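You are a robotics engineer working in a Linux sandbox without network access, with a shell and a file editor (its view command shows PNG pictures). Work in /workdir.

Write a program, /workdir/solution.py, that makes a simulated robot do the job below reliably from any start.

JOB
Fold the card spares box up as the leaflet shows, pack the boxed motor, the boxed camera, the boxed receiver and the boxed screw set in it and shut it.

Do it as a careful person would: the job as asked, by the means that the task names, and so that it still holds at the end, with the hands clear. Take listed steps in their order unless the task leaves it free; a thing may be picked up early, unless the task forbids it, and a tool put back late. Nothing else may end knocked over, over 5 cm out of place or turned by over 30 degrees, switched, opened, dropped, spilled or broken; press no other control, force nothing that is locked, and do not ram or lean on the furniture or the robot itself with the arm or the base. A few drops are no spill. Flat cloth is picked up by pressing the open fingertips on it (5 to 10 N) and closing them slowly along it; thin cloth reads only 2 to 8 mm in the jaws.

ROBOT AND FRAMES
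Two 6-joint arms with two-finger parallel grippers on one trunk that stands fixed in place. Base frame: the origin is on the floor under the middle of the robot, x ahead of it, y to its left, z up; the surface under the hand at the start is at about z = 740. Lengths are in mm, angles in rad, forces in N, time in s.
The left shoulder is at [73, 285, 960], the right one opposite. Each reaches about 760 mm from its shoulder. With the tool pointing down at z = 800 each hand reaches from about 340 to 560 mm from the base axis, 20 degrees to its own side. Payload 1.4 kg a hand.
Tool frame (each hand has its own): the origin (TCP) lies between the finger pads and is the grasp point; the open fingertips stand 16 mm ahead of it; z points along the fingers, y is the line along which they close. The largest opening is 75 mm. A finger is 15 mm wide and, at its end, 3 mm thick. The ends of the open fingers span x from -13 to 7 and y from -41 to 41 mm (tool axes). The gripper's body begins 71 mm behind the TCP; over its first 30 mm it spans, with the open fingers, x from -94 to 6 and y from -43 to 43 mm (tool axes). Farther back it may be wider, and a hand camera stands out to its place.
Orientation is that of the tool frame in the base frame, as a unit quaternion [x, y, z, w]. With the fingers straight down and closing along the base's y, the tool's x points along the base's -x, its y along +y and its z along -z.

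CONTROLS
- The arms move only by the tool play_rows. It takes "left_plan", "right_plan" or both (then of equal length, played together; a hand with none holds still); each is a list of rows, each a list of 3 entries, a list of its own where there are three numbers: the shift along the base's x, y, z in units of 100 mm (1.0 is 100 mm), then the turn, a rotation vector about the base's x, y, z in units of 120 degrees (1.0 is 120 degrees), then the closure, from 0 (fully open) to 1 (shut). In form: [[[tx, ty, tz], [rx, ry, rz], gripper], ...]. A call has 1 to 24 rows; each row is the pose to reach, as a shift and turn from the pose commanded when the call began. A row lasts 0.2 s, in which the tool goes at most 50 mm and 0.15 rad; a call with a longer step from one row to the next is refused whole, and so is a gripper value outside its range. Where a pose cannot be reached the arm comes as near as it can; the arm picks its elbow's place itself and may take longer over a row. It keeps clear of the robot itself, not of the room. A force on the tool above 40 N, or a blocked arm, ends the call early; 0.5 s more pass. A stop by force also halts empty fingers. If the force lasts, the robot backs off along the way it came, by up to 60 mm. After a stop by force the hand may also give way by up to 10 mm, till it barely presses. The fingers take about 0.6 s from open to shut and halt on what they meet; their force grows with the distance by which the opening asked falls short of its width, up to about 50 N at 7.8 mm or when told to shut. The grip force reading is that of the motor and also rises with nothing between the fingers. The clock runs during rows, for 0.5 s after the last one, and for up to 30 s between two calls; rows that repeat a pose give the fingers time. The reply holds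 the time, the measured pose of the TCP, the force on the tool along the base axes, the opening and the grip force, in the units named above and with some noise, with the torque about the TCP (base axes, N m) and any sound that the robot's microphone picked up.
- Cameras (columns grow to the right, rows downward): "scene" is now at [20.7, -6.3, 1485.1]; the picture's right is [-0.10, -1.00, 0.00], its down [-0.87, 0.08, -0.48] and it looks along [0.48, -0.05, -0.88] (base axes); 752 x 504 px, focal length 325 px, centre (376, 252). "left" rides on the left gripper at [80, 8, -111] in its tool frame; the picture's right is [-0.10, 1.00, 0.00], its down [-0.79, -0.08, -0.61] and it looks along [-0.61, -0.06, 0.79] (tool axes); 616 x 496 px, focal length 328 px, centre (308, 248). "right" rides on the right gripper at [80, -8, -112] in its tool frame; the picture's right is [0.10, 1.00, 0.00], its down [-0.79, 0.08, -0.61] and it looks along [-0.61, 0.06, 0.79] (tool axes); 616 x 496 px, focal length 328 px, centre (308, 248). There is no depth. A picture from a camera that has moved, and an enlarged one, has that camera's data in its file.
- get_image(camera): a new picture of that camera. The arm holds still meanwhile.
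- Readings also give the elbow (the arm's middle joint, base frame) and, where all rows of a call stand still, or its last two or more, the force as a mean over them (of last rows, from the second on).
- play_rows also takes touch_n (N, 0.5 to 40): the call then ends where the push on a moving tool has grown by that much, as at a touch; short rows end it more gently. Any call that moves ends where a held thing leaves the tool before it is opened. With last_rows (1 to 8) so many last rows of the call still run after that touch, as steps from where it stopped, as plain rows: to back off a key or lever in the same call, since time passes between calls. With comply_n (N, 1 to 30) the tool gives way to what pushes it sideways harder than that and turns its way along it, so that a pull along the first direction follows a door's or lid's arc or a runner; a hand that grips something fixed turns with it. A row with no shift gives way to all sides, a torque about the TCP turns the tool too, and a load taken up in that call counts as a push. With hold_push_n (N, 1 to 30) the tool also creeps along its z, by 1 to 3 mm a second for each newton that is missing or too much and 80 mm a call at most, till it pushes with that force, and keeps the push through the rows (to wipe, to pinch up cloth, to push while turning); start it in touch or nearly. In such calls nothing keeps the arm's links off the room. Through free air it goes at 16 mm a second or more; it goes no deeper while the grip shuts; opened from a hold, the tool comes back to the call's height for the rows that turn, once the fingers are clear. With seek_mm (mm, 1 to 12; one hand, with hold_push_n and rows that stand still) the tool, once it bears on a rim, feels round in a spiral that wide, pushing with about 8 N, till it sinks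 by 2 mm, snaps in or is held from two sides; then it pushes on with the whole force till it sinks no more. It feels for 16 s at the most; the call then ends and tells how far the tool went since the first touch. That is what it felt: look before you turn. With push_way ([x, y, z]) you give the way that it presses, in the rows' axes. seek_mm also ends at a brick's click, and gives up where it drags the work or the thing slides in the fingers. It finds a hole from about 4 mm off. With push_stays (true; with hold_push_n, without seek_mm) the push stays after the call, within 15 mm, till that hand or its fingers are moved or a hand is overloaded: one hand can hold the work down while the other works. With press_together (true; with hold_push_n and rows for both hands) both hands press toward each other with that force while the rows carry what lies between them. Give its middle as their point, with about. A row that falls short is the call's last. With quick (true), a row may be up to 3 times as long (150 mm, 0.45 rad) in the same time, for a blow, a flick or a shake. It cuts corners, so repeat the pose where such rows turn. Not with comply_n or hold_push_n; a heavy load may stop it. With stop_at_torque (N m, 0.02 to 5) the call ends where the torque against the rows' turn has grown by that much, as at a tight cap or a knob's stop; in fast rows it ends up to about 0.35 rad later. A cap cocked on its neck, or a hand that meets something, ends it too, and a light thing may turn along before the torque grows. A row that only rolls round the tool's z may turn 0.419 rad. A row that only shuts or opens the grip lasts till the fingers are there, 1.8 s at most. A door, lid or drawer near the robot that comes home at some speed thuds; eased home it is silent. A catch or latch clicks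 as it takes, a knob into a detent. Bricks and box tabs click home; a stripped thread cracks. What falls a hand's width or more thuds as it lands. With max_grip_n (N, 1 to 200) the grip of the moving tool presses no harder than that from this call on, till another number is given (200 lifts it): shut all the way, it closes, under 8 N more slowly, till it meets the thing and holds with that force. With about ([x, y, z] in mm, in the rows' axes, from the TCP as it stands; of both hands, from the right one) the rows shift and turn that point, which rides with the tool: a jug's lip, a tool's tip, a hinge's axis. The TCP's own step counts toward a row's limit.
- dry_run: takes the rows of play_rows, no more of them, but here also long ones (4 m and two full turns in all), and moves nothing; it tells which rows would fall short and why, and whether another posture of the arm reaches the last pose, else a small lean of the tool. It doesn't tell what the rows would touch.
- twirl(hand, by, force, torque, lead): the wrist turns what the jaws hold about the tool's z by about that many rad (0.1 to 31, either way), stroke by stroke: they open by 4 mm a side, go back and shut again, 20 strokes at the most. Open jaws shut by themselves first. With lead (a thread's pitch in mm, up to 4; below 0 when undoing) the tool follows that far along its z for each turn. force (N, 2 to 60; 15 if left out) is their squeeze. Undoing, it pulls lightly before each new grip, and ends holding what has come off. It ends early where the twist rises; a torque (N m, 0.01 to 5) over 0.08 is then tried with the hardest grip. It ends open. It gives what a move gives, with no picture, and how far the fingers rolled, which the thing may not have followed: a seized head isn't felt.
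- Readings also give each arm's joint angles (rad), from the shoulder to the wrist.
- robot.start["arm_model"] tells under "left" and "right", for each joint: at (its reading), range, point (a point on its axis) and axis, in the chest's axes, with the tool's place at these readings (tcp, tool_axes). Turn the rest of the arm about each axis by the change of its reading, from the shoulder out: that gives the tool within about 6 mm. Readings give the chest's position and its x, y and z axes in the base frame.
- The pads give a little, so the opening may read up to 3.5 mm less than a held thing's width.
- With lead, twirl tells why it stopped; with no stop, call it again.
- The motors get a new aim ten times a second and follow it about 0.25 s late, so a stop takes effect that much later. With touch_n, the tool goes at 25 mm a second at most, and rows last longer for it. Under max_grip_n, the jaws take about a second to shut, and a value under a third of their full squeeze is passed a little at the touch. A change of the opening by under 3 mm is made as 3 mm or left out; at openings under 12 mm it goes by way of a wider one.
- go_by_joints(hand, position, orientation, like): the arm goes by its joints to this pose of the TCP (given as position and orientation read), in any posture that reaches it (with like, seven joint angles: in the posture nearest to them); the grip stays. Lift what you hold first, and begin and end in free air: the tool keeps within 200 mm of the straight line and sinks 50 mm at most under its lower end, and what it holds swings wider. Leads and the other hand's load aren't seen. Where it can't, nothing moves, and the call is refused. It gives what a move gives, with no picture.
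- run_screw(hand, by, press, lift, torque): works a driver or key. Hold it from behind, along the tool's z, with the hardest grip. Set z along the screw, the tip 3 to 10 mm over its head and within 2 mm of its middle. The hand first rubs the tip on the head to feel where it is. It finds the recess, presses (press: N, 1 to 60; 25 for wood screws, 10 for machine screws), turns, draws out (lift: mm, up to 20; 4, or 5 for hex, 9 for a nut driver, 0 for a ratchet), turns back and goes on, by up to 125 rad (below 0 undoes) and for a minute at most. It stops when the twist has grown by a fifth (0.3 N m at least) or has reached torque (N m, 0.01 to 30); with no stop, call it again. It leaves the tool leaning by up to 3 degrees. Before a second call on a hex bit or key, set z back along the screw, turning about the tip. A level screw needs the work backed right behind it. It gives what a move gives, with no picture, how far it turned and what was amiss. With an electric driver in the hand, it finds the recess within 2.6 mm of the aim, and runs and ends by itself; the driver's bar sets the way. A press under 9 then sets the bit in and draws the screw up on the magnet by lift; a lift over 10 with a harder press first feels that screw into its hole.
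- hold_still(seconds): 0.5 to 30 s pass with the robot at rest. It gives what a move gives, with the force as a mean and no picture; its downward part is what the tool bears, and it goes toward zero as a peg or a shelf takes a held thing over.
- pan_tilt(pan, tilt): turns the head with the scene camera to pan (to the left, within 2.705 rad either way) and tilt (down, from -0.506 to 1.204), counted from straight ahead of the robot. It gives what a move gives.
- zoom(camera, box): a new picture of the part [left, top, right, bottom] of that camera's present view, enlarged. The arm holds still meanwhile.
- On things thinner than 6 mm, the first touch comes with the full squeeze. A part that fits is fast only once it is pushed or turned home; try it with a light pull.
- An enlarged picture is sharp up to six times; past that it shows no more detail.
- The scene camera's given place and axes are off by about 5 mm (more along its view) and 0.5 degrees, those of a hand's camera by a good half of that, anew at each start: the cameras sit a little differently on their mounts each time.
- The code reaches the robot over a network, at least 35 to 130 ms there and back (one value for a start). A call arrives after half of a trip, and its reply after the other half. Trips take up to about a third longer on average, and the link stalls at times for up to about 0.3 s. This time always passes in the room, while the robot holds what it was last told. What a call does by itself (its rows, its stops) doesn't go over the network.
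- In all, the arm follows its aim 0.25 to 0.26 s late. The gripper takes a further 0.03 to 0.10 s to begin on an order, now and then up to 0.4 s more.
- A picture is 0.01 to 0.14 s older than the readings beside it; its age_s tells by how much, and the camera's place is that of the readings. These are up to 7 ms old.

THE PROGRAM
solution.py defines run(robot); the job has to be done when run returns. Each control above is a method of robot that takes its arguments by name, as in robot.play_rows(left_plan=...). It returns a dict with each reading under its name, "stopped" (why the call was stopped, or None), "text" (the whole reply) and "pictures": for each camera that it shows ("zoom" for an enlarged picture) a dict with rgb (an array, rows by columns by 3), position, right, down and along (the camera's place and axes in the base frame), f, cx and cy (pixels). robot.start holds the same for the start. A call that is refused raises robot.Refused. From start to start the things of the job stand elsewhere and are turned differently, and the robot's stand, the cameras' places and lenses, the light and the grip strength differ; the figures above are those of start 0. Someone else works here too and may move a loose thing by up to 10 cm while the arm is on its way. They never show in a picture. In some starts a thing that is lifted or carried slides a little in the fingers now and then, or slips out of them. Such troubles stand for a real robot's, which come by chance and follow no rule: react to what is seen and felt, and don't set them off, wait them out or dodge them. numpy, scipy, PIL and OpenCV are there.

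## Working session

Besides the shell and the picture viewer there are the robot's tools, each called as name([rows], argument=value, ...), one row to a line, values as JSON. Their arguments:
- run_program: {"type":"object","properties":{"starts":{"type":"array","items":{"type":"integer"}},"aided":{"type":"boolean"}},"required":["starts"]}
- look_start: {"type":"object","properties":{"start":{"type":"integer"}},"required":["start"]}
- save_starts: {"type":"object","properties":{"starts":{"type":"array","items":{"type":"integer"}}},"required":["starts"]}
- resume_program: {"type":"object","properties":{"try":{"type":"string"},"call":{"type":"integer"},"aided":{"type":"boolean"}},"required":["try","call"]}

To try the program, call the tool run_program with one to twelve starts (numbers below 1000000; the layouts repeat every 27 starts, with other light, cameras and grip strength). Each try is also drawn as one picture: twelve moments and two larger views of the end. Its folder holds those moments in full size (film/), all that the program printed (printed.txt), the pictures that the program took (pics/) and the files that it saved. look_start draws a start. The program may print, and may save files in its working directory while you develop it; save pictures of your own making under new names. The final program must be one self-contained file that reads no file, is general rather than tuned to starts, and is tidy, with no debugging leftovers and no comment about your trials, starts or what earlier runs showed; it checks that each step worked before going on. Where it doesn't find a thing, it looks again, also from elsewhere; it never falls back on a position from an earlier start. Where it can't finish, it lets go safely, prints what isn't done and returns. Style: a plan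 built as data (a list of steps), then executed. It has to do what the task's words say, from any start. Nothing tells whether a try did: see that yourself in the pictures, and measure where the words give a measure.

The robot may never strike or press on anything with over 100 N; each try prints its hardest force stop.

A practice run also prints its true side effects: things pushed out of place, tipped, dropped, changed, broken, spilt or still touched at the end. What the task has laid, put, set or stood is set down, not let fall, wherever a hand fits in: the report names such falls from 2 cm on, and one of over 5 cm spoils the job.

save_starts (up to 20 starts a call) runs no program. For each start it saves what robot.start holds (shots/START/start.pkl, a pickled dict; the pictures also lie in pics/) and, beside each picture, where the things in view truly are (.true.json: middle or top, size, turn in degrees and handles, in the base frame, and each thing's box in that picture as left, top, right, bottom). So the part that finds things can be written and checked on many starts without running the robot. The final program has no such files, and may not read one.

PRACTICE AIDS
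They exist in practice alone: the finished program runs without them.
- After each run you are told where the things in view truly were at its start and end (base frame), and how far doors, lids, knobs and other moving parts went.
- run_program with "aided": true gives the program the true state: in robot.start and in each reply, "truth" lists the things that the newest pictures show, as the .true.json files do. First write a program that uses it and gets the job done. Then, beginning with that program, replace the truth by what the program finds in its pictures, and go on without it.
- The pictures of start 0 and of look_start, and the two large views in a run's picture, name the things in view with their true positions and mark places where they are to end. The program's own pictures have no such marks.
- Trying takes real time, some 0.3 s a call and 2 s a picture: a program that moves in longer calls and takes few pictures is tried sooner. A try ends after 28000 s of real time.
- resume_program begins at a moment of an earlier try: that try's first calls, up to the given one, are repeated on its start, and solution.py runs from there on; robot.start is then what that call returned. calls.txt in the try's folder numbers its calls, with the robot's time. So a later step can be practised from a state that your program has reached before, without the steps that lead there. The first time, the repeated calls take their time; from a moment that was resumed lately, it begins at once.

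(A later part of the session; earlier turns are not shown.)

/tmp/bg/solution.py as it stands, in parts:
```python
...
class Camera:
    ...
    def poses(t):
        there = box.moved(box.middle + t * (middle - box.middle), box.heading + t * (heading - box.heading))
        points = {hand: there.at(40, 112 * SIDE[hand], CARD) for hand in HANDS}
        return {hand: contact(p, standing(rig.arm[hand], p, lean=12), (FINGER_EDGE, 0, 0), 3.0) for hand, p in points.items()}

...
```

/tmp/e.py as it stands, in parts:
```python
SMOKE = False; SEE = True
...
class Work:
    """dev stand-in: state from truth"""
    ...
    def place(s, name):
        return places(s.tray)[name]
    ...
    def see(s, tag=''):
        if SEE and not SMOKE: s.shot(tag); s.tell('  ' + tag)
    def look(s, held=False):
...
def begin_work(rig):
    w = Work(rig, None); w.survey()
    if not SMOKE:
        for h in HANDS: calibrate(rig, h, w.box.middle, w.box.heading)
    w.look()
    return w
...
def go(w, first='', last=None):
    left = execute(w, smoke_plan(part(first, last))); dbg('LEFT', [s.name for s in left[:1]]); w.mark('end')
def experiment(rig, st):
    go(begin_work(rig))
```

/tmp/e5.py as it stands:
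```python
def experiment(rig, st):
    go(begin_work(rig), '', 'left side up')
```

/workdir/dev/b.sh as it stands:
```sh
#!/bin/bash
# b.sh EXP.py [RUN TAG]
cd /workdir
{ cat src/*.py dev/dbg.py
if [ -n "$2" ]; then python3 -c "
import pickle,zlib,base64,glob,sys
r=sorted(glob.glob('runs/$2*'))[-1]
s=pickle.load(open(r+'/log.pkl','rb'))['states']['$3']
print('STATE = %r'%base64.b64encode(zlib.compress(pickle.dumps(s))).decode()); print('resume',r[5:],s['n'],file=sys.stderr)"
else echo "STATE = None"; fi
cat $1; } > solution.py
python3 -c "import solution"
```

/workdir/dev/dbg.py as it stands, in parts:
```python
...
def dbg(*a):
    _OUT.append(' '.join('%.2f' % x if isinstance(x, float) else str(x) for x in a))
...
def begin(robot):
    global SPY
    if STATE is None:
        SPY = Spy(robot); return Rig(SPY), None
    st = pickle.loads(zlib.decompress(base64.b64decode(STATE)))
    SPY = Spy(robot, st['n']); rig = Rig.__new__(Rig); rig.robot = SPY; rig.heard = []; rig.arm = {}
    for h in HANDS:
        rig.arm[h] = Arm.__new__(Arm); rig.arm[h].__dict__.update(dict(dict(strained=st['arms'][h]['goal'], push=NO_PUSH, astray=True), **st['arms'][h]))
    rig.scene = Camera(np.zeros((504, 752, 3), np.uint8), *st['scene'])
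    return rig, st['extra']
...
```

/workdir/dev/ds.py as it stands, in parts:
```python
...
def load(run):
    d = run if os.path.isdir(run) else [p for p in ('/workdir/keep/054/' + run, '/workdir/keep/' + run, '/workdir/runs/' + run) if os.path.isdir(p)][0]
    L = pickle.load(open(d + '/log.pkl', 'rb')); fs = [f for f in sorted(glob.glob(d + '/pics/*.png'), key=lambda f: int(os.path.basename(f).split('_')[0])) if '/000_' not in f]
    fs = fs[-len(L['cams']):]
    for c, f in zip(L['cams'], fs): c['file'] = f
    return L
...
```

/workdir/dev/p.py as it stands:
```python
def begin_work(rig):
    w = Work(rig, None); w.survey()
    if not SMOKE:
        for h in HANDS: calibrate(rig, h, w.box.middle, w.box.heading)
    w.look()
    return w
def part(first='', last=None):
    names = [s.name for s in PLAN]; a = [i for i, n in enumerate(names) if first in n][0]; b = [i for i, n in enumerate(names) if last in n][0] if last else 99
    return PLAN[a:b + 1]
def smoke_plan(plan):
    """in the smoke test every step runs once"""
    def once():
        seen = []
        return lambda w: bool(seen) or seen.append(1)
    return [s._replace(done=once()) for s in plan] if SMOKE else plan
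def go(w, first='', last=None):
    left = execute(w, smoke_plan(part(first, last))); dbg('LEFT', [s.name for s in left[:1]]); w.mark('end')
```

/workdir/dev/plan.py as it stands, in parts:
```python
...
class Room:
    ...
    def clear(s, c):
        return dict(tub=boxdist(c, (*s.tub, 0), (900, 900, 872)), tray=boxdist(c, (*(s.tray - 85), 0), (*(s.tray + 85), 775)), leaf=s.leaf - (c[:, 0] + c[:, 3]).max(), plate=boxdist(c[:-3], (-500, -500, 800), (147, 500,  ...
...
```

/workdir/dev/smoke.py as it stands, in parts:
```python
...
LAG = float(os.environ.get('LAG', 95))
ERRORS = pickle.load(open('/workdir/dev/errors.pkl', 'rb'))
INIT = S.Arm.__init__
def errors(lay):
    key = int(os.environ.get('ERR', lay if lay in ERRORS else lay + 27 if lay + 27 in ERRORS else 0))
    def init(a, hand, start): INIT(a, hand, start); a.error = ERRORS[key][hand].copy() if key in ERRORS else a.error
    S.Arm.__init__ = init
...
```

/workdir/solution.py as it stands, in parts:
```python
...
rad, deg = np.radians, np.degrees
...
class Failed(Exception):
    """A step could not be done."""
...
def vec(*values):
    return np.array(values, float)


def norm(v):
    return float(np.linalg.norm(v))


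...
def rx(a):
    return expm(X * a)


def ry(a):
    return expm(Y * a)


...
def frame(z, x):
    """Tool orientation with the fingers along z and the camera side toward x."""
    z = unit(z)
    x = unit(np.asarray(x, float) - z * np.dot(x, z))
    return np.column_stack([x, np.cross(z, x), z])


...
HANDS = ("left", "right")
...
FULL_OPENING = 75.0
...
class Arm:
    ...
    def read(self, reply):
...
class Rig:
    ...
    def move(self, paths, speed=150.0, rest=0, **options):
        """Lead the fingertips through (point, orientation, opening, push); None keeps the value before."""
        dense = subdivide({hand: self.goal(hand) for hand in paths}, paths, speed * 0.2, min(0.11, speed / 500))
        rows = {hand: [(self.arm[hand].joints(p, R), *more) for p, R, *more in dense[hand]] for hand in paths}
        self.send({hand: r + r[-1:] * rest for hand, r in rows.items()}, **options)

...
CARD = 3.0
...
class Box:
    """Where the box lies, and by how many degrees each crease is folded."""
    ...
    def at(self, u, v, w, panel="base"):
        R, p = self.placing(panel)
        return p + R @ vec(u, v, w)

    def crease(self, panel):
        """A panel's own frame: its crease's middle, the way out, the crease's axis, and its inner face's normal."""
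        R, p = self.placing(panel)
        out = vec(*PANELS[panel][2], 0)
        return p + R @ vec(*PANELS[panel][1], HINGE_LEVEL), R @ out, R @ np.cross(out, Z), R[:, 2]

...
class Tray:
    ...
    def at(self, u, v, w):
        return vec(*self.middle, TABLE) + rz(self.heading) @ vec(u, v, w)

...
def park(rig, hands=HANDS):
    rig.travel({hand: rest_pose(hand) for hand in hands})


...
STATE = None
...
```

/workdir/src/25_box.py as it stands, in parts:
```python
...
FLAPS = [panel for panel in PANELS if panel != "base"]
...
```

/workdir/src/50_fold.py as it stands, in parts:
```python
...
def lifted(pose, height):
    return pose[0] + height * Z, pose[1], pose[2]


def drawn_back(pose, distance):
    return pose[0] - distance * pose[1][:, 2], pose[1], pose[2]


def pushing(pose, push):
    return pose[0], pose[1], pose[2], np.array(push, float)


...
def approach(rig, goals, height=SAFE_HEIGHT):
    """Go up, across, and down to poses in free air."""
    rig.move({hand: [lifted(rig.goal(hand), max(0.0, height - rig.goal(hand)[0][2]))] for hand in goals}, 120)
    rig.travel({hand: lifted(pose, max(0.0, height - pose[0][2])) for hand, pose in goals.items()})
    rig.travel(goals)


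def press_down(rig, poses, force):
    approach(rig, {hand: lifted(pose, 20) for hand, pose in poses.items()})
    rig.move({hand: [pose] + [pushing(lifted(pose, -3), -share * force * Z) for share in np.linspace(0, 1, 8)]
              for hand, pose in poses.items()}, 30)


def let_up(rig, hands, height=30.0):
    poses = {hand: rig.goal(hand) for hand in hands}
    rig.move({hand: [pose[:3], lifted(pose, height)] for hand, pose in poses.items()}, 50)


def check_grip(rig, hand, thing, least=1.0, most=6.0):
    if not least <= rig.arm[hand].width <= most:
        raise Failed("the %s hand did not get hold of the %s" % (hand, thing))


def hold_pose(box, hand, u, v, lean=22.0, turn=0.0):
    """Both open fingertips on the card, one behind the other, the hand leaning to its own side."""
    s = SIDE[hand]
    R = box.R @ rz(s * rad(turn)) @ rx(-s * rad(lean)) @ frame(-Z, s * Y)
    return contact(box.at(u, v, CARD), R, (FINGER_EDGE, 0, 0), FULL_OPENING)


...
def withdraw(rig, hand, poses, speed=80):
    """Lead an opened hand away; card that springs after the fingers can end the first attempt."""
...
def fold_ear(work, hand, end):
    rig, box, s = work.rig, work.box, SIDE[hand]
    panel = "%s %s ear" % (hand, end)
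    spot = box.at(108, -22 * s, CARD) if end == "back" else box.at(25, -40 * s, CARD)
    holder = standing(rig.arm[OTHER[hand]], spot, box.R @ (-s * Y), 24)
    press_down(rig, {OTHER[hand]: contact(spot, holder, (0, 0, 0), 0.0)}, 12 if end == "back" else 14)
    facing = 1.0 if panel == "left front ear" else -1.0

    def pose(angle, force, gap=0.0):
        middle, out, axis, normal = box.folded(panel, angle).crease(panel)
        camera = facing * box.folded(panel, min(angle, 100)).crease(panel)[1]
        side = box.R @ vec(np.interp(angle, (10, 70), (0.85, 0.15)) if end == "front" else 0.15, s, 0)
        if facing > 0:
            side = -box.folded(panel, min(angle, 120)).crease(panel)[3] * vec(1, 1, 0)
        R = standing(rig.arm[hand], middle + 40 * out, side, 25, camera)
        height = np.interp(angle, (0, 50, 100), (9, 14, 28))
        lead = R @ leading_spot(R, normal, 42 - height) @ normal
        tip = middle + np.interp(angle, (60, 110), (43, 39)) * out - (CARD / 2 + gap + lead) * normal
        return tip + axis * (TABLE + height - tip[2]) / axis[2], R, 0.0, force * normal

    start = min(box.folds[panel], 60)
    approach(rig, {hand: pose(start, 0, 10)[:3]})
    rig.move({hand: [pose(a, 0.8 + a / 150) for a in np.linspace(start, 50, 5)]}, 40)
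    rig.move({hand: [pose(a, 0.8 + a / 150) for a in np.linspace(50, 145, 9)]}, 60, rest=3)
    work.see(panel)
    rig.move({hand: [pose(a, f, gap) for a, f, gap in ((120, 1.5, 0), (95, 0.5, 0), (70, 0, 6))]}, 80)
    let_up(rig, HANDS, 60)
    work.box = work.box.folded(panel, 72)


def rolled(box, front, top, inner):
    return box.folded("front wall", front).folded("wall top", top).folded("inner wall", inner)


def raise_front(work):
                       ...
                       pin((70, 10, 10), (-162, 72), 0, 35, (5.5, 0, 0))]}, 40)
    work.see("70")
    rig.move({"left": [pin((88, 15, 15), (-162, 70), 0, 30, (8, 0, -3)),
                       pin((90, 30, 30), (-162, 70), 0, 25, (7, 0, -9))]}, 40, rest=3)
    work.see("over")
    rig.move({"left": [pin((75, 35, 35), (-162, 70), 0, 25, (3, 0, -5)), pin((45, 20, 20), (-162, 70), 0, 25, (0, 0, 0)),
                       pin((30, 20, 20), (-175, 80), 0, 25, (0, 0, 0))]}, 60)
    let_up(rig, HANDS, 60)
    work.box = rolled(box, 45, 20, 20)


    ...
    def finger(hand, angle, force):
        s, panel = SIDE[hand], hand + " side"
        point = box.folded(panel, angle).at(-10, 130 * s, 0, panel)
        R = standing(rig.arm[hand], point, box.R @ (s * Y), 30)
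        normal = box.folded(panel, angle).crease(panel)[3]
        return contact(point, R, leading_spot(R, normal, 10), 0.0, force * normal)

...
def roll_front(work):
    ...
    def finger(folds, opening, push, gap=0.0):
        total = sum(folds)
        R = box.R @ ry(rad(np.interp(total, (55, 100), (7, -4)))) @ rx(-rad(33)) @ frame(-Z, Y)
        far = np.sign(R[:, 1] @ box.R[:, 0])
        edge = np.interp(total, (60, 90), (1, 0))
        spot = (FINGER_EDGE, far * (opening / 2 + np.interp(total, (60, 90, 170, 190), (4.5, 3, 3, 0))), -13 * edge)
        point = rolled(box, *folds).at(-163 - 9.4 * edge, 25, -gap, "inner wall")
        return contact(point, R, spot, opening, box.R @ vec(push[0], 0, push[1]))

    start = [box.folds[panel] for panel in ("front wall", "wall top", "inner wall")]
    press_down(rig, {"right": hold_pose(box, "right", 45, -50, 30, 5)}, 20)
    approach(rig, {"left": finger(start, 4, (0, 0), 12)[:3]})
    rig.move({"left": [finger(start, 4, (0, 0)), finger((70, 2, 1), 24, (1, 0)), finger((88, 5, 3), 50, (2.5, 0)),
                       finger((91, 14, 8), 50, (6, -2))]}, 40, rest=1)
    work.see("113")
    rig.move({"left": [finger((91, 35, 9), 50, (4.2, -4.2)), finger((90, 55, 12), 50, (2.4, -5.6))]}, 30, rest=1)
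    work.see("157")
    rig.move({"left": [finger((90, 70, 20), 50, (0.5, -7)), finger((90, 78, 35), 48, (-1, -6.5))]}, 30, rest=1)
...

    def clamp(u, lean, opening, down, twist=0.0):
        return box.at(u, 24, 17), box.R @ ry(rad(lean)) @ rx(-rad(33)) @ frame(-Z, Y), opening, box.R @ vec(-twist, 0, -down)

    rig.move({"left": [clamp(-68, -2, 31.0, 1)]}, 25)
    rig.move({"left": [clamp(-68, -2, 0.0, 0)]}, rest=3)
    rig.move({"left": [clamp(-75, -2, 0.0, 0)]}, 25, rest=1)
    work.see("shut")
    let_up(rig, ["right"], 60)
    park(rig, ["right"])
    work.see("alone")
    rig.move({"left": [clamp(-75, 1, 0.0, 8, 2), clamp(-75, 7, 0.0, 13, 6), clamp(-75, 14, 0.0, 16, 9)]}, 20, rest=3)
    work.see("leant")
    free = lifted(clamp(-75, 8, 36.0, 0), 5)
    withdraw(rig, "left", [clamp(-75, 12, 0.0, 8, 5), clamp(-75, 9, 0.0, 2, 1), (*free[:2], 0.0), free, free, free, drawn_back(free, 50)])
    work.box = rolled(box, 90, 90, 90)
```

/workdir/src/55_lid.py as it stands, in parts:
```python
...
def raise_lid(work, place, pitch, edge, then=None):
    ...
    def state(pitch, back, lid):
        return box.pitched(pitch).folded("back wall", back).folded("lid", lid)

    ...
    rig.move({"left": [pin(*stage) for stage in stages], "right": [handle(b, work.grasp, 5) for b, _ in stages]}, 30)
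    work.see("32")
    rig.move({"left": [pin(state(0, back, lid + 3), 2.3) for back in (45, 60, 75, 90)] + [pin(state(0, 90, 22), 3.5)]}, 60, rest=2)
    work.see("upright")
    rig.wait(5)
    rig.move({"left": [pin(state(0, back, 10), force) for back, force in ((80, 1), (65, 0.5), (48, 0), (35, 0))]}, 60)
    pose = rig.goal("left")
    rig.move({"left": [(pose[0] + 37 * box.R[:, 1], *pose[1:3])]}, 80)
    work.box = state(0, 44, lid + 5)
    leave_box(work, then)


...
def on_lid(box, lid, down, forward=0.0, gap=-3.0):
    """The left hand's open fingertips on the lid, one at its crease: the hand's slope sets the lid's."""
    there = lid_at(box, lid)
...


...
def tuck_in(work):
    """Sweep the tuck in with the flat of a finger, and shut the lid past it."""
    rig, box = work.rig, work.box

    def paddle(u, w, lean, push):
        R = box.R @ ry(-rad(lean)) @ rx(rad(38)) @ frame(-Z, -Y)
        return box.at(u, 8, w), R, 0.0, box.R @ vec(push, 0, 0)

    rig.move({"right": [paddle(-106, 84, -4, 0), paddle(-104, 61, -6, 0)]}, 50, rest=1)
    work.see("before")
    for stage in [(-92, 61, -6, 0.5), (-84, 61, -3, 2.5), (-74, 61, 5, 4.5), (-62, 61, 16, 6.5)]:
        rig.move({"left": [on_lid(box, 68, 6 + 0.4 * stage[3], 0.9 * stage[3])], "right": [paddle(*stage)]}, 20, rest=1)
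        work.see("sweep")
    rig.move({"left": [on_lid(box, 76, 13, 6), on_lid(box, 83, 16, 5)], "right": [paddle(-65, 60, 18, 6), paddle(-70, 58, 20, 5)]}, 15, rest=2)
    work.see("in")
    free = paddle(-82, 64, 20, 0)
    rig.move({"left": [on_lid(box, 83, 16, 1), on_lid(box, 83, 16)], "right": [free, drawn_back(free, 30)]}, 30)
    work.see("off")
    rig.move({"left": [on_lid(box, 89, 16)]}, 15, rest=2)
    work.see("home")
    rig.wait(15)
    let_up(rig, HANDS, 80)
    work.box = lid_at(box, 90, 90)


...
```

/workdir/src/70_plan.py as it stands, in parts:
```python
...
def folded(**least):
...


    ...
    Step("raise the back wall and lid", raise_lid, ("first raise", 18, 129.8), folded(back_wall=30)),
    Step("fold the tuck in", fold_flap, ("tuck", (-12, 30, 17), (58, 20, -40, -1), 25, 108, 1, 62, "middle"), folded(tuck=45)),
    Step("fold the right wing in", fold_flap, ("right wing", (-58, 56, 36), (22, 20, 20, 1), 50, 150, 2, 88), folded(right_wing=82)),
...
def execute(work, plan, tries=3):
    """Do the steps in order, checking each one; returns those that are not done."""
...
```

```bash
cd /workdir && python3 - <<'E'
import re
p='src/50_fold.py'; s=open(p).read()
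a=s.index('    start = [box.folds[panel] for panel in ("front wall", "wall top", "inner wall")]')
s=s[:a]+'''    def clamp(u, lean, opening, down, twist=0.0):
        return box.at(u, 24, 17), box.R @ ry(rad(lean)) @ rx(-rad(33)) @ frame(-Z, Y), opening, box.R @ vec(-twist, 0, -down)

    start = [box.folds[panel] for panel in ("front wall", "wall top", "inner wall")]
    if start[1] + start[2] < 50:
        stages = [(start, 4, (0, 0)), ((70, 2, 1), 24, (1, 0)), ((88, 5, 3), 50, (2.5, 0)), ((91, 14, 8), 50, (6, -2)),
                  ((91, 35, 9), 50, (4.2, -4.2)), ((90, 55, 12), 50, (2.4, -5.6)), ((90, 70, 20), 50, (0.5, -7)),
                  ((90, 78, 35), 48, (-1, -6.5)), ((90, 82, 50), 37, (-1, -5.5))]
    else:
        stages = [(start, 52, (0, 0)), (start, 52, (1.5, -3)), ((70, *start[1:]), 52, (3, -4)), ((90, 70, 55), 46, (1, -6))]
    holder = {"right": hold_pose(box, "right", 45, -50, 30, 5)}
    rig.heard.clear()
    press_down(rig, holder, 20)
    approach(rig, {"left": finger(*stages[0], 12)[:3]})
    rig.move({"left": [finger(*stage) for stage in stages[:4]]}, 40, rest=1)
    work.see("113")
    rig.move({"left": [finger(*stage) for stage in stages[4:] + [((90, 82, 65), 29, (-1, -4.5))]]}, 25, rest=2)
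    work.see("237")
    rig.move({"left": [clamp(-68, -2, 31.0, 1)]}, 25)
    rig.move({"left": [clamp(-68, -2, 0.0, 0)]}, rest=3)
    for _ in range(3):
        work.see("shut")
        rig.move({"left": [clamp(-75, -2, 0.0, 0), clamp(-75, -14, 0.0, -2, -3)]}, 25, rest=2)
        work.see("back")
        rig.move({"left": [clamp(-75, -2, 0.0, 0)]}, 25, rest=1)
        work.see("again")
        let_up(rig, ["right"], 60)
        park(rig, ["right"])
        rig.move({"left": [clamp(-75, 1, 0.0, 8, 2), clamp(-75, 7, 0.0, 13, 6), clamp(-75, 14, 0.0, 16, 9)]}, 20, rest=3)
        work.see("leant")
        rig.move({"left": [clamp(-75, 12, 0.0, 8, 5), clamp(-75, 9, 0.0, 2, 1)]}, 60)
        if "click" in rig.heard:
            break
        rig.move({"left": [clamp(-75, -2, 0.0, 1)]}, 30)
        press_down(rig, holder, 20)
    locked = "click" in rig.heard
    free = lifted(clamp(-75, 8, 36.0, 0), 5) if locked else clamp(-75, -2, FULL_OPENING, 0)
    withdraw(rig, "left", [(*free[:2], 0.0), free, free, free, drawn_back(free, 50 if locked else 75)])
    work.box = rolled(box, 90, 80, 100) if locked else rolled(box, 50, 54, 58)
    let_up(rig, ["right"], 0 if locked else 60)
'''
s=s.replace('''    rig.move({hand: [pose[:3], lifted(pose, height)] for hand, pose in poses.items()}, 50)''','''    rig.move({hand: [pose[:3], drawn_back(lifted(pose, height / 2), height / 2)] for hand, pose in poses.items()}, 50)''')
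s=s.replace('''spot = box.at(108, -22 * s, CARD) if end''','''spot = box.at(106, -40 * s, CARD) if end''').replace('''12 if end == "back" else 14)''','''10 if end == "back" else 14)''')
s=s.replace('''camera = facing * box.folded(panel, min(angle, 100)).crease(panel)[1]''','''camera = facing * box.folded(panel, min(angle + 30 * (facing > 0), 100)).crease(panel)[1]''')
s=s.replace('start = min(box.folds[panel], 60)','start = min(box.folds[panel] - 3, 60)').replace('work.box = work.box.folded(panel, 72)','work.box = work.box.folded(panel, 80)')
s=s.replace('work.box = rolled(box, 45, 20, 20)','work.box = rolled(box, 50, 1, 1)')
open(p,'w').write(s)

p='src/55_lid.py'; s=open(p).read()
a=s.index('    rig.move({"right": [paddle(-106, 84, -4, 0)'); b=s.index('    free = paddle(-82, 64, 20, 0)')
s=s[:a]+'''    def reached():
        return box.R.T @ (rig.arm["right"].pose()[0] - box.at(0, 0, 0))

    height = 64.0
    rig.move({"right": [paddle(-106, 84, -4, 0), paddle(-104, height, -6, 0)]}, 50, rest=1)
    work.see("before")
    for _ in range(3):
        for u, lean, push in [(-92, -6, 0.5), (-84, -3, 2.5), (-79, 1, 3.5), (-73, 6, 4.5), (-62, 16, 6.5)]:
            height += np.clip(0.7 * (63 - reached()[2]), -2, 5)
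            rig.move({"left": [on_lid(box, 68, 6 + 0.4 * push, 0.9 * push)], "right": [paddle(u, height, lean, push)]}, 20, rest=1)
            work.see("sweep")
        if reached()[0] > -71:
            break
        rig.move({"left": [on_lid(box, 67, 6)], "right": [paddle(-96, height, -6, 0)]}, 30, rest=1)
    else:
        raise Failed("the tuck did not go in behind the front wall")
    rig.move({"left": [on_lid(box, 76, 13, 6), on_lid(box, 83, 16, 5)],
              "right": [paddle(-65, height / 2 + 29, 18, 6), paddle(-70, 58, 20, 5)]}, 15, rest=2)
    work.see("in")
'''+s[b:]
s=s.replace('work.box = state(0, 44, lid + 5)','work.box = state(0, 43, lid + 1)')
open(p,'w').write(s)
p='src/70_plan.py'; s=open(p).read()
s=s.replace('25, 108, 1, 62, "middle")','25, 108, 1, 62, "middle")')
open(p,'w').write(s)

p='dev/dbg.py'; s=open(p).read()
s=s.replace("    st = pickle.loads(zlib.decompress(base64.b64decode(STATE)))\n","""    sts = [pickle.loads(zlib.decompress(base64.b64decode(t))) for t in STATES]
    st = sts[0] if SMOKE else min(sts, key=lambda t: sum(norm(t['arms'][h]['q'] - np.delete(robot.start[h + '_joint angles'], 2)) for h in HANDS))
    globals()['TAG'] = st['tag']
""")
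open(p,'w').write(s)
open('dev/b.sh','w').write('''#!/bin/bash
# b.sh EXP.py [RUN TAG]...
cd /workdir; e=$1; shift
{ cat src/*.py dev/dbg.py
python3 - "$@" <<'P'
import pickle,zlib,base64,glob,sys
A=[a for a in sys.argv[1:] if a]; S=[]
for run,tag in zip(A[::2],A[1::2]):
    r=sorted(glob.glob('runs/%s*'%run))[-1]; s=dict(pickle.load(open(r+'/log.pkl','rb'))['states'][tag],tag=tag)
    S.append(base64.b64encode(zlib.compress(pickle.dumps(s))).decode()); print('resume',r[5:],s['n'],file=sys.stderr)
print('STATES = %r; STATE = STATES[0] if STATES else None'%S)
P
cat $e; } > solution.py
python3 -c "import solution"
''')
open('dev/go','w').write('''#!/bin/bash
# go EXP [RUN TAG]...: build with helpers and smoke test (LAY="0 2 10" for layouts)
cd /workdir; cat dev/x.py dev/p.py $1 > /tmp/e.py; shift; dev/b.sh /tmp/e.py "$@" && python3 dev/smoke.py $LAY
''')
open('dev/e5.py','w').write('''def experiment(rig, st):
    w = Work(rig, st); w.box = Box(w.box.middle, w.box.heading, {k: w.box.folds[k] for k in FLAPS}, w.box.pitch)
    name = TAG[:-2]
    if TAG == 'low': tuck_in(w); park(rig); w.look()
    else: go(w, name, name)
''')
# calibrations per layout for the smoke test
import pickle,glob
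E=pickle.load(open('dev/errors.pkl','rb')); print(sorted(E))
for d in glob.glob('keep/058/*'):
    L=pickle.load(open(d+'/log.pkl','rb')); E[int(d.split('start')[1])%27]=L['cams'][-1]['error']
pickle.dump(E,open('dev/errors.pkl','wb'))
E
export OMP_NUM_THREADS=1 OPENBLAS_NUM_THREADS=1; time LAY="0 2 8 14 10 7" dev/go dev/e3.py
```

```text
[0, 1, 2, 10, 20, 21, 23, 27, 29, 35, 36, 45, 47, 48, 50]
lag right fold_side:left side:one side up 8:-136 10:-135 14:-134 2:-132 0:-129 7:-126 (6) turn 22 j1 9
limit left j3 fold_side:right side:folding 0:-3 7:1 (2) [339. -39. 864.]
plate right aim fold_ear:right front ear 14:0 0:6 (2) body
hands fold_ear:left back ear 14:4 7:6 2:6 8:8 10:9 0:9 (6) finger/body
hands aim fold_ear:left back ear 14:5 2:9 8:12 10:14 0:16 (5) body/body
lag right raise_front 10:-137 8:-137 14:-135 2:-131 0:-128 7:-126 (6) turn 21 j1 9
lag right roll_front 8:-137 10:-137 14:-136 2:-134 0:-129 7:-128 (6) turn 22 j3 9
lag left roll_front 0:-105 2:-97 (2) turn 23 j3 12
plate right aim raise_lid:first raise 14:-5 0:-0 (2) wrist
plate right aim fold_flap:right wing 14:-2 0:1 (2) pitchlink
hands fold_flap:right wing 7:1 10:3 2:4 8:5 0:5 14:7 (6) cam/motor
plate right aim raise_lid:second raise 14:-2 0:4 (2) wrist
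limit right j5 pack 0:1 (1) [ 354. -301.  845.]
hands aim shut_lid 8:1 0:2 10:2 2:2 7:3 14:3 (6) body/finger
hands aim press_home 14:9 0:9 8:9 2:13 (4) finger/finger
lag right press_home 8:-128 14:-124 10:-116 0:-112 2:-109 7:-98 (6) turn 22 j3 8
lag right firm_ear 8:-120 14:-110 10:-110 2:-96 (4) turn 19 j1 8
parts left fold_side:right side:folding 8:3 (1) 
lag right fold_ear:left front ear 8:-109 10:-101 14:-100 (3) turn 16 j1 7
limit right j2 fold_ear:left back ear 7:-10 10:-10 8:-0 (3) [483.  45. 869.]
lag right fold_ear:left back ear 8:-102 10:-96 (2) turn 15 j1 6
limit right j2 firm_ear 7:-10 10:-10 8:-2 (3) [492.  -3. 871.]
plate right aim shut_lid 14:-9 (1) cam
limit right j2 fold_ear:left front ear 10:-3 (1) [416. 113. 868.]
tub left raise_front 10:17 (1) motor
tub left raise_lid:first raise 10:13 (1) motor
limit right j3 lay_blank 7:1 (1) [403.  -2. 876.]
limit right j2 fold_ear:right back ear 7:-10 (1) [491. -16. 871.]
smoke done 411 calls 3968 rows
real	0m40.548s
user	1m13.436s
sys	0m1.875s
```

```bash
cd /workdir && export OMP_NUM_THREADS=1 OPENBLAS_NUM_THREADS=1; cat > dev/e6.py <<'E'
def experiment(rig, st):
    import os
    w = begin_work(rig); w.box = Box(*w.place('folding')).folded('left side', 80).folded('right side', 80)
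    for k in FLAPS:
        if 'ear' in k: w.box = w.box.folded(k, -11)
    go(w, os.environ['A'], os.environ['B'])
E
for v in 22 40 55; do sed -i -E "s/spot = box.at\(106, -[0-9]+ \* s, CARD\)/spot = box.at(106, -$v * s, CARD)/" src/50_fold.py; echo v=$v; A='left front ear' B='right back ear' LAY="0 8 14 7" dev/go dev/e6.py | grep -v limit; done
```

```text
v=22
hands fold_ear:left back ear 14:4 0:6 8:6 7:7 (4) finger/finger
hands aim fold_ear:left back ear 14:3 8:4 0:7 7:8 (4) finger/motor
lag right fold_ear:left front ear 8:-109 14:-100 (2) turn 16 j1 7
lag right fold_ear:left back ear 8:-108 (1) turn 15 j3 6
plate left aim fold_ear:left front ear 14:6 (1) cam
plate right aim fold_ear:right front ear 14:5 (1) body
smoke done 56 calls 516 rows
v=40
hands fold_ear:left back ear 14:5 7:7 0:10 8:10 (4) finger/body
lag right fold_ear:left front ear 8:-109 14:-100 (2) turn 16 j1 7
lag right fold_ear:left back ear 8:-102 (1) turn 15 j1 6
hands aim fold_ear:left back ear 14:6 8:12 (2) body/body
plate left aim fold_ear:left front ear 14:6 (1) cam
plate right aim fold_ear:right front ear 14:5 (1) body
smoke done 56 calls 515 rows
v=55
lag right fold_ear:left front ear 8:-109 14:-100 (2) turn 16 j1 7
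lag right fold_ear:left back ear 8:-97 (1) turn 14 j1 6
plate left aim fold_ear:left front ear 14:6 (1) cam
plate right aim fold_ear:right front ear 14:5 (1) body
hands aim fold_ear:left back ear 14:14 (1) body/body
smoke done 56 calls 515 rows
```

```bash
cd /workdir && export OMP_NUM_THREADS=1 OPENBLAS_NUM_THREADS=1; sed -i -E "s/spot = box.at\(106, -[0-9]+ \* s, CARD\)/spot = box.at(106, -50 * s, CARD)/" src/50_fold.py; LAY="0" dev/go dev/e5.py 058_start27 'roll the inner wall over 1' 058_start36 'roll the inner wall over 0'
```

```text
lag right roll_front 0:-127 (1) turn 22 j3 10
smoke done 294 calls 177 rows
resume 058_start27 272
resume 058_start36 267
```

resume_program(try="058_start27", call=272, aided=true)

```text
start 27: the program ran to its end; ended at 859 s after 220 calls; force stops 0; side effects: none; picture: runs/059_start27/film.png
truly, at the start (base frame, mm): card spares box middle [415.0, 50.0, 741.0], turned -67.0 degrees; boxed motor middle [338.0, -191.0, 759.0], turned -84.0 degrees; card spares box inside top [416.0, 50.0, 743.0], turned -67.0 degrees; boxed camera middle [354.0, -279.0, 758.0], turned -76.0 degrees; boxed receiver middle [429.0, -176.0, 754.0], turned -83.0 degrees; boxed screw set middle [445.0, -265.0, 755.0], turned -76.0 degrees; card spares box wall top middle [300.0, 0.0, 741.0], turned to -0.0 degrees (shut 90.0, open 0.0); card spares box inner wall middle [277.0, -10.0, 741.0], turned to 0.0 degrees (shut 90.0, open 0.0); card spares box front wall middle [324.0, 10.0, 741.0], turned to -0.0 degrees (shut 90.0, open 0.0); card spares box left front ear middle [274.0, 119.0, 741.0], turned to -0.0 degrees (shut 90.0, open 0.0); card spares box left side middle [368.0, 159.0, 741.0], turned to 0.0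 degrees (shut 90.0, open 0.0); card spares box right front ear middle [368.0, -100.0, 741.0], turned to -0.0 degrees (shut 90.0, open 0.0); order tray middle [392.0, -228.0, 745.0], turned -80.0 degrees; card spares box right side middle [462.0, -60.0, 741.0], turned to 0.0 degrees (shut 90.0, open 0.0); card spares box back wall middle [506.0, 89.0, 741.0], turned to -0.0 degrees (shut 90.0, open 0.0); card spares box left back ear middle [459.0, 198.0, 741.0], turned to 0.0 degrees (shut 90.0, open 0.0)
truly, at the end (base frame, mm): card spares box middle [308.0, 97.0, 741.0], turned -93.0 degrees; boxed motor middle [338.0, -191.0, 759.0], turned -84.0 degrees; card spares box inside top [309.0, 97.0, 743.0], turned -93.0 degrees; boxed camera middle [354.0, -279.0, 758.0], turned -76.0 degrees; boxed receiver middle [429.0, -176.0, 754.0], turned -83.0 degrees; boxed screw set middle [445.0, -265.0, 755.0], turned -76.0 degrees; card spares box left side middle [314.0, 200.0, 763.0], turned to 72.5 degrees (shut 90.0, open 0.0); card spares box left front ear middle [227.0, 180.0, 771.0], turned to 65.7 degrees (shut 90.0, open 0.0); card spares box left back ear middle [387.0, 171.0, 771.0], turned to 85.4 degrees (shut 90.0, open 0.0); order tray middle [392.0, -228.0, 745.0], turned -80.0 degrees; card spares box inner wall middle [177.0, 104.0, 780.0], turned to 31.2 degrees (shut 90.0, open 0.0); card spares box wall top middle [186.0, 104.0, 757.0], turned to 24.8 degrees (shut 90.0, open 0.0); card spares box front wall middle [210.0, 103.0, 748.0], turned to 17.1 degrees (shut 90.0, open 0.0); card spares box left lid wing middle [510.0, 194.0, 744.0], turned to 0.0 degrees (shut 90.0, open 0.0); card spares box back wall middle [407.0, 91.0, 742.0], turned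 to 1.3 degrees (shut 90.0, open 0.0); landing pad middle [607.0, -363.0, 764.0], its own corners [[616.0, -369.0, 741.0], [533.0, -275.0, 750.0], [596.0, -312.0, 830.0], [711.0, -477.0, 741.0]], 19% lying open
truly, parts that move: card spares box wall top turns from 90 (shut) to 0 (open) degrees: -0 at the start, -2.2 to 98 on the way, 24.8 at the end; card spares box inner wall turns from 90 (shut) to 0 (open) degrees: 0 at the start, -1.3 to 103.1 on the way, 31.2 at the end; card spares box front wall turns from 90 (shut) to 0 (open) degrees: -0 at the start, -0 to 101.8 on the way, 17.1 at the end; card spares box left front ear turns from 90 (shut) to 0 (open) degrees: -0 at the start, -18.8 to 136.5 on the way, 65.7 at the end; card spares box left side turns from 90 (shut) to 0 (open) degrees: 0 at the start, 0 to 144.4 on the way, 72.5 at the end; card spares box right front ear turns from 90 (shut) to 0 (open) degrees: -0 at the start, -24.7 to 157.3 on the way, 83 at the end; card spares box right side turns from 90 (shut) to 0 (open) degrees: 0 at the start, 0 to 146.6 on the way, 76 at the end; card spares box back wall turns from 90 (shut) to 0 (open) degrees: -0 at the start, -0.5 to 18.3 on the way, 1.3 at the end
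```

resume_program(try="058_start36", call=267, aided=true)

```text
start 36: the program ran to its end; ended at 518 s after 34 calls; force stops 0; side effects: none; picture: runs/060_start36/film.png
truly, at the start (base frame, mm): card spares box middle [368.0, 89.0, 741.0], turned -88.0 degrees; boxed motor middle [225.0, -135.0, 759.0], turned -100.0 degrees; card spares box inside top [369.0, 89.0, 743.0], turned -88.0 degrees; boxed camera middle [215.0, -224.0, 758.0], turned -93.0 degrees; boxed receiver middle [316.0, -147.0, 754.0], turned -100.0 degrees; boxed screw set middle [306.0, -236.0, 755.0], turned -92.0 degrees; card spares box right front ear middle [271.0, -34.0, 741.0], turned to -0.0 degrees (shut 90.0, open 0.0); card spares box front wall middle [269.0, 85.0, 741.0], turned to -0.0 degrees (shut 90.0, open 0.0); card spares box wall top middle [243.0, 84.0, 741.0], turned to -0.0 degrees (shut 90.0, open 0.0); card spares box inner wall middle [217.0, 83.0, 741.0], turned to 0.0 degrees (shut 90.0, open 0.0); card spares box right side middle [373.0, -30.0, 741.0], turned to 0.0 degrees (shut 90.0, open 0.0); order tray middle [265.0, -185.0, 745.0], turned -96.0 degrees; card spares box left front ear middle [261.0, 204.0, 741.0], turned to -0.0 degrees (shut 90.0, open 0.0); card spares box right back ear middle [471.0, -26.0, 741.0], turned to 0.0 degrees (shut 90.0, open 0.0); card spares box back wall middle [467.0, 93.0, 741.0], turned to -0.0 degrees (shut 90.0, open 0.0); card spares box left side middle [363.0, 208.0, 741.0], turned to 0.0 degrees (shut 90.0, open 0.0)
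truly, at the end (base frame, mm): card spares box middle [386.0, 64.0, 741.0], turned -97.0 degrees; boxed motor middle [225.0, -135.0, 759.0], turned -100.0 degrees; card spares box inside top [387.0, 63.0, 743.0], turned -97.0 degrees; boxed camera middle [215.0, -224.0, 758.0], turned -93.0 degrees; boxed receiver middle [316.0, -147.0, 754.0], turned -100.0 degrees; boxed screw set middle [306.0, -236.0, 755.0], turned -92.0 degrees; order tray middle [265.0, -185.0, 745.0], turned -96.0 degrees; landing pad middle [507.0, -363.0, 764.0], its own corners [[516.0, -369.0, 741.0], [433.0, -275.0, 750.0], [496.0, -312.0, 830.0], [611.0, -477.0, 741.0]], 19% lying open; card spares box left front ear middle [321.0, 140.0, 764.0], turned to 89.6 degrees (shut 90.0, open 0.0); card spares box left side middle [397.0, 159.0, 764.0], turned to 89.9 degrees (shut 90.0, open 0.0); card spares box wall top middle [313.0, 72.0, 787.0], turned to 80.8 degrees (shut 90.0, open 0.0); card spares box front wall middle [310.0, 73.0, 764.0], turned to 89.4 degrees (shut 90.0, open 0.0); card spares box inner wall middle [317.0, 72.0, 765.0], turned to 98.2 degrees (shut 90.0, open 0.0); card spares box left back ear middle [470.0, 125.0, 764.0], turned to 84.1 degrees (shut 90.0, open 0.0); blue club t-shirt middle [542.0, 526.0, 779.0], its own corners (two of the hem, then the upper outer ends) [[547.0, 607.0, 746.0], [565.0, 531.0, 745.0], [444.0, 510.0, 745.0], [615.0, 587.0, 747.0]], the middle of its top edge [489.0, 434.0, 746.0], 17% lying open; shirt tub middle [532.0, 535.0, 782.0], turned 180.0 degrees
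truly, parts that move: card spares box right front ear turns from 90 (shut) to 0 (open) degrees: -0 at the start, -26.9 to 156.9 on the way, 89.6 at the end; card spares box front wall turns from 90 (shut) to 0 (open) degrees: -0 at the start, -0 to 93.1 on the way, 89.4 at the end; card spares box wall top turns from 90 (shut) to 0 (open) degrees: -0 at the start, -0 to 97.5 on the way, 80.8 at the end; card spares box inner wall turns from 90 (shut) to 0 (open) degrees: 0 at the start, 0 to 108.4 on the way, 98.2 at the end; card spares box right side turns from 90 (shut) to 0 (open) degrees: 0 at the start, -0.1 to 147.3 on the way, 90 at the end; card spares box left front ear turns from 90 (shut) to 0 (open) degrees: -0 at the start, -21 to 138.5 on the way, 89.6 at the end; card spares box right back ear turns from 90 (shut) to 0 (open) degrees: 0 at the start, -27.4 to 153.8 on the way, 80.2 at the end; card spares box back wall turns from 90 (shut) to 0 (open) degrees: -0 at the start, -0.1 to 23.1 on the way, 3.3 at the end
```

```bash
cd /workdir; dev/oo 060 . 170; dev/oo 059 . 170 | head -24; cp -r runs/059_start27 runs/060_start36 keep/ 2>/dev/null; python3 dev/m.py 059_start27 4 450 $(ls runs/059_start27/pics | grep -v json | grep -v '^000' | head -8 | tr '\n' ' ') 2>&1 | tail -2; cat dev/m.py
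```

```text
M roll the inner wall over 0
276 113 | 383,62,741 -96 0 F=91 in=12 lbe=84 lfe=91 L=85 rbe=81 rfe=90 R=87 top=17 | L [-85 18 87] l-5,33 o50.1 F[-9 -1 0] R [ 37 -43 -1] l-1,-30 o74.5 F[ 2 3 19]
278 237 | 383,62,741 -96 0 F=88 in=48 L=90 R=90 top=98 | L [-66 14 23] l-4,35 o27.7 F[0 1 5] R [ 37 -43 -1] l-1,-30 o74.5 F[ 1 1 21]
281 shut | 383,62,741 -96 0 in=72 top=89 | L [-69 16 22] l-1,35 o18.5 F[-6 1 2] R [ 37 -43 -1] l-1,-30 o74.5 F[ 1 1 19]
283 back | 383,62,741 -96 0 in=106 top=65 | L [-74 16 22] l-13,36 o14.0 F[3 0 3] R [ 37 -43 -1] l-1,-30 o74.5 F[ 2 1 20]
285 again | 383,62,741 -96 0 top=70 | L [-74 16 22] l-2,35 o9.8 F[-4 -1 3] R [ 37 -43 -1] l-1,-30 o74.5 F[ 1 2 20]
 # 288 heard: click, click
289 leant | 383,62,741 -96 0 B=2 F=91 in=92 top=89 | L [-78 17 20] l15,35 o14.0 F[-1 -1 19]
300 LOOK | 386,64,741 -97 0 in=98 top=81 |
LEFT []
M end
M roll the inner wall over 0
281 113 | 382,56,741 -102 0 F=44 in=61 lbe=86 lfe=82 L=85 rbe=86 rfe=83 R=87 top=53 | L [-89 24 22] l1,32 o44.0 F[-4 0 4] R [ 41 -45 0] l-2,-30 o74.8 F[ 1 0 22]
283 237 | 382,56,741 -102 0 F=34 in=57 lfe=78 top=50 | L [-101 24 13] l4,32 o33.6 F[-2 0 4] R [ 41 -45 0] l-2,-30 o74.8 F[ 1 0 21]
286 shut | 382,56,741 -102 0 F=90 in=2 lfe=90 L=79 rfe=90 top=1 | L [-80 24 34] l1,33 o3.4 F[-3 3 11] R [ 41 -45 0] l-2,-30 o74.8 F[ 0 -1 23]
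288 back | 382,56,741 -102 0 F=80 lfe=87 top=-2 | L [-86 24 32] l-11,34 o2.8 F[-11 8 25] R [ 41 -46 0] l-2,-30 o74.8 F[ 2 -1 22]
290 again | 382,56,741 -102 0 F=90 lfe=90 | L [-78 23 34] l-1,34 o2.8 F[-6 4 18] R [ 41 -46 0] l-2,-30 o74.5 F[ 1 -1 23]
294 leant | 383,56,741 -102 0 B=1 F=100 lfe=132 L=70 rfe=147 R=75 top=6 | L [-77 20 29] l15,35 o2.8 F[ 6 2 24]
301 shut | 383,56,741 -102 0 F=89 lfe=89 rfe=89 top=1 | L [-79 21 34] l-1,34 o2.5 F[-3 4 17] R [ 40 -46 0] l-2,-30 o74.5 F[ 1 0 21]
303 back | 383,56,741 -102 0 F=80 lfe=86 rfe=86 | L [-85 24 32] l-11,34 o2.5 F[-11 8 26] R [ 40 -46 0] l-2,-30 o74.5 F[ 2 0 22]
305 again | 383,56,741 -102 0 F=90 lfe=90 rfe=90 | L [-77 21 34] l-1,34 o2.5 F[-6 4 17] R [ 40 -46 0] l-2,-30 o74.5 F[ 1 -1 24]
309 leant | 384,56,741 -101 0 F=102 lfe=134 rfe=146 R=72 | L [-74 19 29] l14,35 o2.5 F[ 5 1 23]
316 shut | 384,56,741 -101 0 F=89 lfe=89 rfe=89 | L [-78 21 34] l-1,34 o2.5 F[-2 4 18] R [ 40 -47 0] l-2,-29 o74.5 F[ 2 0 22]
318 back | 384,56,741 -102 0 F=79 lfe=85 rfe=86 top=-2 | L [-85 23 32] l-12,34 o2.5 F[-11 8 25] R [ 40 -47 0] l-2,-29 o74.5 F[ 1 0 23]
320 again | 384,56,741 -102 0 F=90 lfe=90 rfe=90 | L [-77 20 34] l-1,35 o2.5 F[-6 4 18] R [ 40 -47 0] l-2,-29 o74.5 F[ 1 -1 24]
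324 leant | 384,55,741 -101 0 F=102 lfe=131 L=67 rfe=142 top=2 | L [-74 19 29] l14,36 o2.5 F[ 6 0 24]
339 LOOK | 380,58,741 -104 0 F=58 in=27 lfe=76 L=70 rfe=85 R=86 top=22 |
M roll the inner wall over 1
348 113 | 380,58,741 -104 0 in=30 top=25 | L [-47 20 100] l-14,33 o49.8 F[-3 0 0] R [ 39 -50 0] l-2,-29 o75.0 F[ 0 -1 24]
350 237 | 380,58,741 -104 0 F=9 in=22 top=16 | L [-92 29 11] l1,31 o29.1 F[0 0 3] R [ 39 -50 0] l-2,-29 o75.0 F[ 0 0 24]
353 shut | 380,58,741 -104 0 F=27 | L [-65 22 19] l-3,33 o0.0 F[-1 -1 0] R [ 39 -50 0] l-2,-29 o75.0 F[-1 -1 24]
355 back | 380,58,741 -104 0 lfe=69 | L [-47 21 30] l-20,36 o0.0 F[ 3 0 -2] R [ 39 -50 0] l-2,-29 o75.0 F[-1 -1 24]
357 again | 380,58,741 -104 0 | L [-72 23 19] l-3,33 o0.0 F[-3 -1 0] R [ 39 -50 0] l-2,-29 o75.0 F[-1 -2 24]
361 leant | 328,93,741 -100 0 lfe=66 | L [-149 41 7] l29,31 o0.0 F[ 0 -1 4]
368 shut | 344,86,742 -99 0 F=17 rlw=1 | L [-81 25 11] l-1,32 o0.0 F[ 2 0 -2] R [ 40 -48 0] l-2,-29 o74.8 F[-1 -2 24]
            ~~~^^^^^^^^^^^^^^^^^^^^^^^^^^^^^^^
ValueError: min() iterable argument is empty
#!/usr/bin/env python3
"""montage: m.py RUN cols width names..."""
import sys, glob
from PIL import Image, ImageDraw
run=sorted(glob.glob('/workdir/runs/%s*'%('' if sys.argv[1]=='last' else sys.argv[1])),key=lambda p:int(p.split('/')[-1].split('_')[0]))[-1]
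cols=int(sys.argv[2]); w=int(sys.argv[3]); fs=[]
for n in sys.argv[4:] or ['*']:
    if n.startswith('f'): fs+=sorted(glob.glob(run+'/film/%s*.png'%n[1:]))
    elif '-' in n and n[0].isdigit():
        a,b=map(int,n.split('-')); fs+=[f for f in sorted(glob.glob(run+'/pics/*.png')) if a<=int(f.split('/')[-1].split('_')[0])<=b]
    elif n.isdigit(): fs+=sorted(glob.glob(run+'/pics/%03d_*.png'%int(n)))
    elif n.startswith('/'): fs+=sorted(glob.glob(run+n))
    else: fs+=[f for f in sorted(glob.glob(run+'/pics/*%s*.png'%n)) if '/000_' not in f]
ims=[Image.open(f).convert('RGB') for f in fs]
h=int(w*min(i.height/i.width for i in ims))
W=Image.new('RGB',(w*cols,h*((len(ims)+cols-1)//cols)))
for k,(f,i) in enumerate(zip(fs,ims)):
    s=min(w/i.width,h/i.height); i=i.resize((int(i.width*s),int(i.height*s)),Image.LANCZOS)
    d=ImageDraw.Draw(i); t=f.split('/')[-1][:-4]; d.rectangle([0,0,6*len(t)+4,12],fill='black'); d.text((2,0),t,fill='yellow')
    W.paste(i,((k%cols)*w,(k//cols)*h))
W.save('/workdir/pics/m.png'); print(run,len(ims),W.size)
```

```bash
cd /workdir && python3 - <<'E'
p='src/50_fold.py'; s=open(p).read()
a=s.index('    if start[1] + start[2] < 50:'); b=s.index('    for _ in range(3):\n        work.see("shut")')
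s=s[:a]+'''    if start[1] + start[2] < 70:
        path = [finger(start, 4, (0, 0), 12), finger(start, 4, (0, 0)), finger((70, 2, 1), 24, (1, 0)), finger((88, 5, 3), 50, (2.5, 0)),
                finger((91, 14, 8), 50, (6, -2)), finger((91, 35, 9), 50, (4.2, -4.2)), finger((90, 55, 12), 50, (2.4, -5.6)),
                finger((90, 70, 20), 50, (0.5, -7)), finger((90, 78, 35), 48, (-1, -6.5)), finger((90, 82, 50), 37, (-1, -5.5))]
    else:
        path = [lifted(clamp(-80, 0, 75.0, 0), 11), lifted(clamp(-60, 0, 75.0, 0), 19),
                pushing(lifted(clamp(-41, 0, 75.0, 0), 28), 3 * box.R[:, 0]), pushing(lifted(clamp(-56, -2, 44.0, 0), 30), 3 * box.R[:, 0]),
                finger((90, 62, 58), 44, (1, -3)), finger((90, 75, 60), 37, (-1, -5.5))]
    holder = {"right": hold_pose(box, "right", 45, -50, 30, 5)}
    rig.heard.clear()
    press_down(rig, holder, 20)
    approach(rig, {"left": path[0][:3]})
    rig.move({"left": path[1:4]}, 40, rest=1)
    work.see("113")
    rig.move({"left": path[4:] + [finger((90, 82, 65), 29, (-1, -4.5))]}, 25, rest=2)
    work.see("237")
    rig.move({"left": [clamp(-68, -2, 31.0, 1)]}, 25)
    rig.move({"left": [clamp(-68, -2, 0.0, 0)]}, rest=3)
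    check_grip(rig, "left", "rolled wall", 7.0, 26.0)
'''+s[b:]
open(p,'w').write(s)
p='dev/p.py'; s=open(p).read()
s=s.replace("def go(w, first='', last=None):\n    left = execute(w, smoke_plan(part(first, last)))","def go(w, first='', last=None, tries=3):\n    left = execute(w, smoke_plan(part(first, last)), tries)")
open(p,'w').write(s)
p='dev/e5.py'; s=open(p).read()
s=s.replace("go(w, name, name)","go(w, name, name, 1)")
open(p,'w').write(s)
E
export OMP_NUM_THREADS=1 OPENBLAS_NUM_THREADS=1; LAY="0" dev/go dev/e5.py 058_start27 'roll the inner wall over 1'
```

```text
lag right roll_front 0:-127 (1) turn 22 j3 10
hands roll_front 0:8 (1) finger/body
smoke done 294 calls 179 rowsresume 058_start27 272
```

resume_program(try="058_start27", call=272, aided=true)

```text
start 27: the program ran to its end; ended at 547 s after 33 calls; force stops 0; side effects: none; picture: runs/061_start27/film.png
truly, at the start (base frame, mm): card spares box middle [415.0, 50.0, 741.0], turned -67.0 degrees; boxed motor middle [338.0, -191.0, 759.0], turned -84.0 degrees; card spares box inside top [416.0, 50.0, 743.0], turned -67.0 degrees; boxed camera middle [354.0, -279.0, 758.0], turned -76.0 degrees; boxed receiver middle [429.0, -176.0, 754.0], turned -83.0 degrees; boxed screw set middle [445.0, -265.0, 755.0], turned -76.0 degrees; card spares box wall top middle [300.0, 0.0, 741.0], turned to -0.0 degrees (shut 90.0, open 0.0); card spares box inner wall middle [277.0, -10.0, 741.0], turned to 0.0 degrees (shut 90.0, open 0.0); card spares box front wall middle [324.0, 10.0, 741.0], turned to -0.0 degrees (shut 90.0, open 0.0); card spares box left front ear middle [274.0, 119.0, 741.0], turned to -0.0 degrees (shut 90.0, open 0.0); card spares box left side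 middle [368.0, 159.0, 741.0], turned to 0.0 degrees (shut 90.0, open 0.0); card spares box right front ear middle [368.0, -100.0, 741.0], turned to -0.0 degrees (shut 90.0, open 0.0); order tray middle [392.0, -228.0, 745.0], turned -80.0 degrees; card spares box right side middle [462.0, -60.0, 741.0], turned to 0.0 degrees (shut 90.0, open 0.0); card spares box back wall middle [506.0, 89.0, 741.0], turned to -0.0 degrees (shut 90.0, open 0.0); card spares box left back ear middle [459.0, 198.0, 741.0], turned to 0.0 degrees (shut 90.0, open 0.0)
truly, at the end (base frame, mm): card spares box middle [385.0, 55.0, 741.0], turned -102.0 degrees; boxed motor middle [338.0, -191.0, 759.0], turned -84.0 degrees; card spares box inside top [387.0, 55.0, 743.0], turned -102.0 degrees; boxed camera middle [354.0, -279.0, 758.0], turned -76.0 degrees; boxed receiver middle [429.0, -176.0, 754.0], turned -83.0 degrees; boxed screw set middle [445.0, -265.0, 755.0], turned -76.0 degrees; card spares box left front ear middle [327.0, 137.0, 765.0], turned to 89.6 degrees (shut 90.0, open 0.0); order tray middle [392.0, -228.0, 745.0], turned -80.0 degrees; card spares box left side middle [405.0, 150.0, 764.0], turned to 88.9 degrees (shut 90.0, open 0.0); card spares box wall top middle [313.0, 70.0, 787.0], turned to 80.3 degrees (shut 90.0, open 0.0); card spares box front wall middle [310.0, 71.0, 764.0], turned to 89.4 degrees (shut 90.0, open 0.0); card spares box inner wall middle [317.0, 69.0, 766.0], turned to 98.7 degrees (shut 90.0, open 0.0); card spares box left back ear middle [473.0, 110.0, 764.0], turned to 85.5 degrees (shut 90.0, open 0.0); landing pad middle [607.0, -363.0, 764.0], its own corners [[616.0, -369.0, 741.0], [533.0, -275.0, 750.0], [596.0, -312.0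, 830.0], [711.0, -477.0, 741.0]], 19% lying open; card spares box right side middle [365.0, -40.0, 764.0], turned to 88.9 degrees (shut 90.0, open 0.0); card spares box right back ear middle [444.0, -31.0, 764.0], turned to 85.5 degrees (shut 90.0, open 0.0)
truly, parts that move: card spares box wall top turns from 90 (shut) to 0 (open) degrees: -0 at the start, -0 to 83.7 on the way, 80.3 at the end; card spares box inner wall turns from 90 (shut) to 0 (open) degrees: 0 at the start, 0 to 110.4 on the way, 98.7 at the end; card spares box front wall turns from 90 (shut) to 0 (open) degrees: -0 at the start, -0 to 90.6 on the way, 89.4 at the end; card spares box left front ear turns from 90 (shut) to 0 (open) degrees: -0 at the start, -0 to 93 on the way, 89.6 at the end; card spares box left side turns from 90 (shut) to 0 (open) degrees: 0 at the start, 0 to 88.9 on the way, 88.9 at the end; card spares box right front ear turns from 90 (shut) to 0 (open) degrees: -0 at the start, -0 to 90.7 on the way, 89.6 at the end; card spares box right side turns from 90 (shut) to 0 (open) degrees: 0 at the start, 0 to 88.9 on the way, 88.9 at the end; card spares box back wall turns from 90 (shut) to 0 (open) degrees: -0 at the start, -0 to 3.9 on the way, 3.8 at the end
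```

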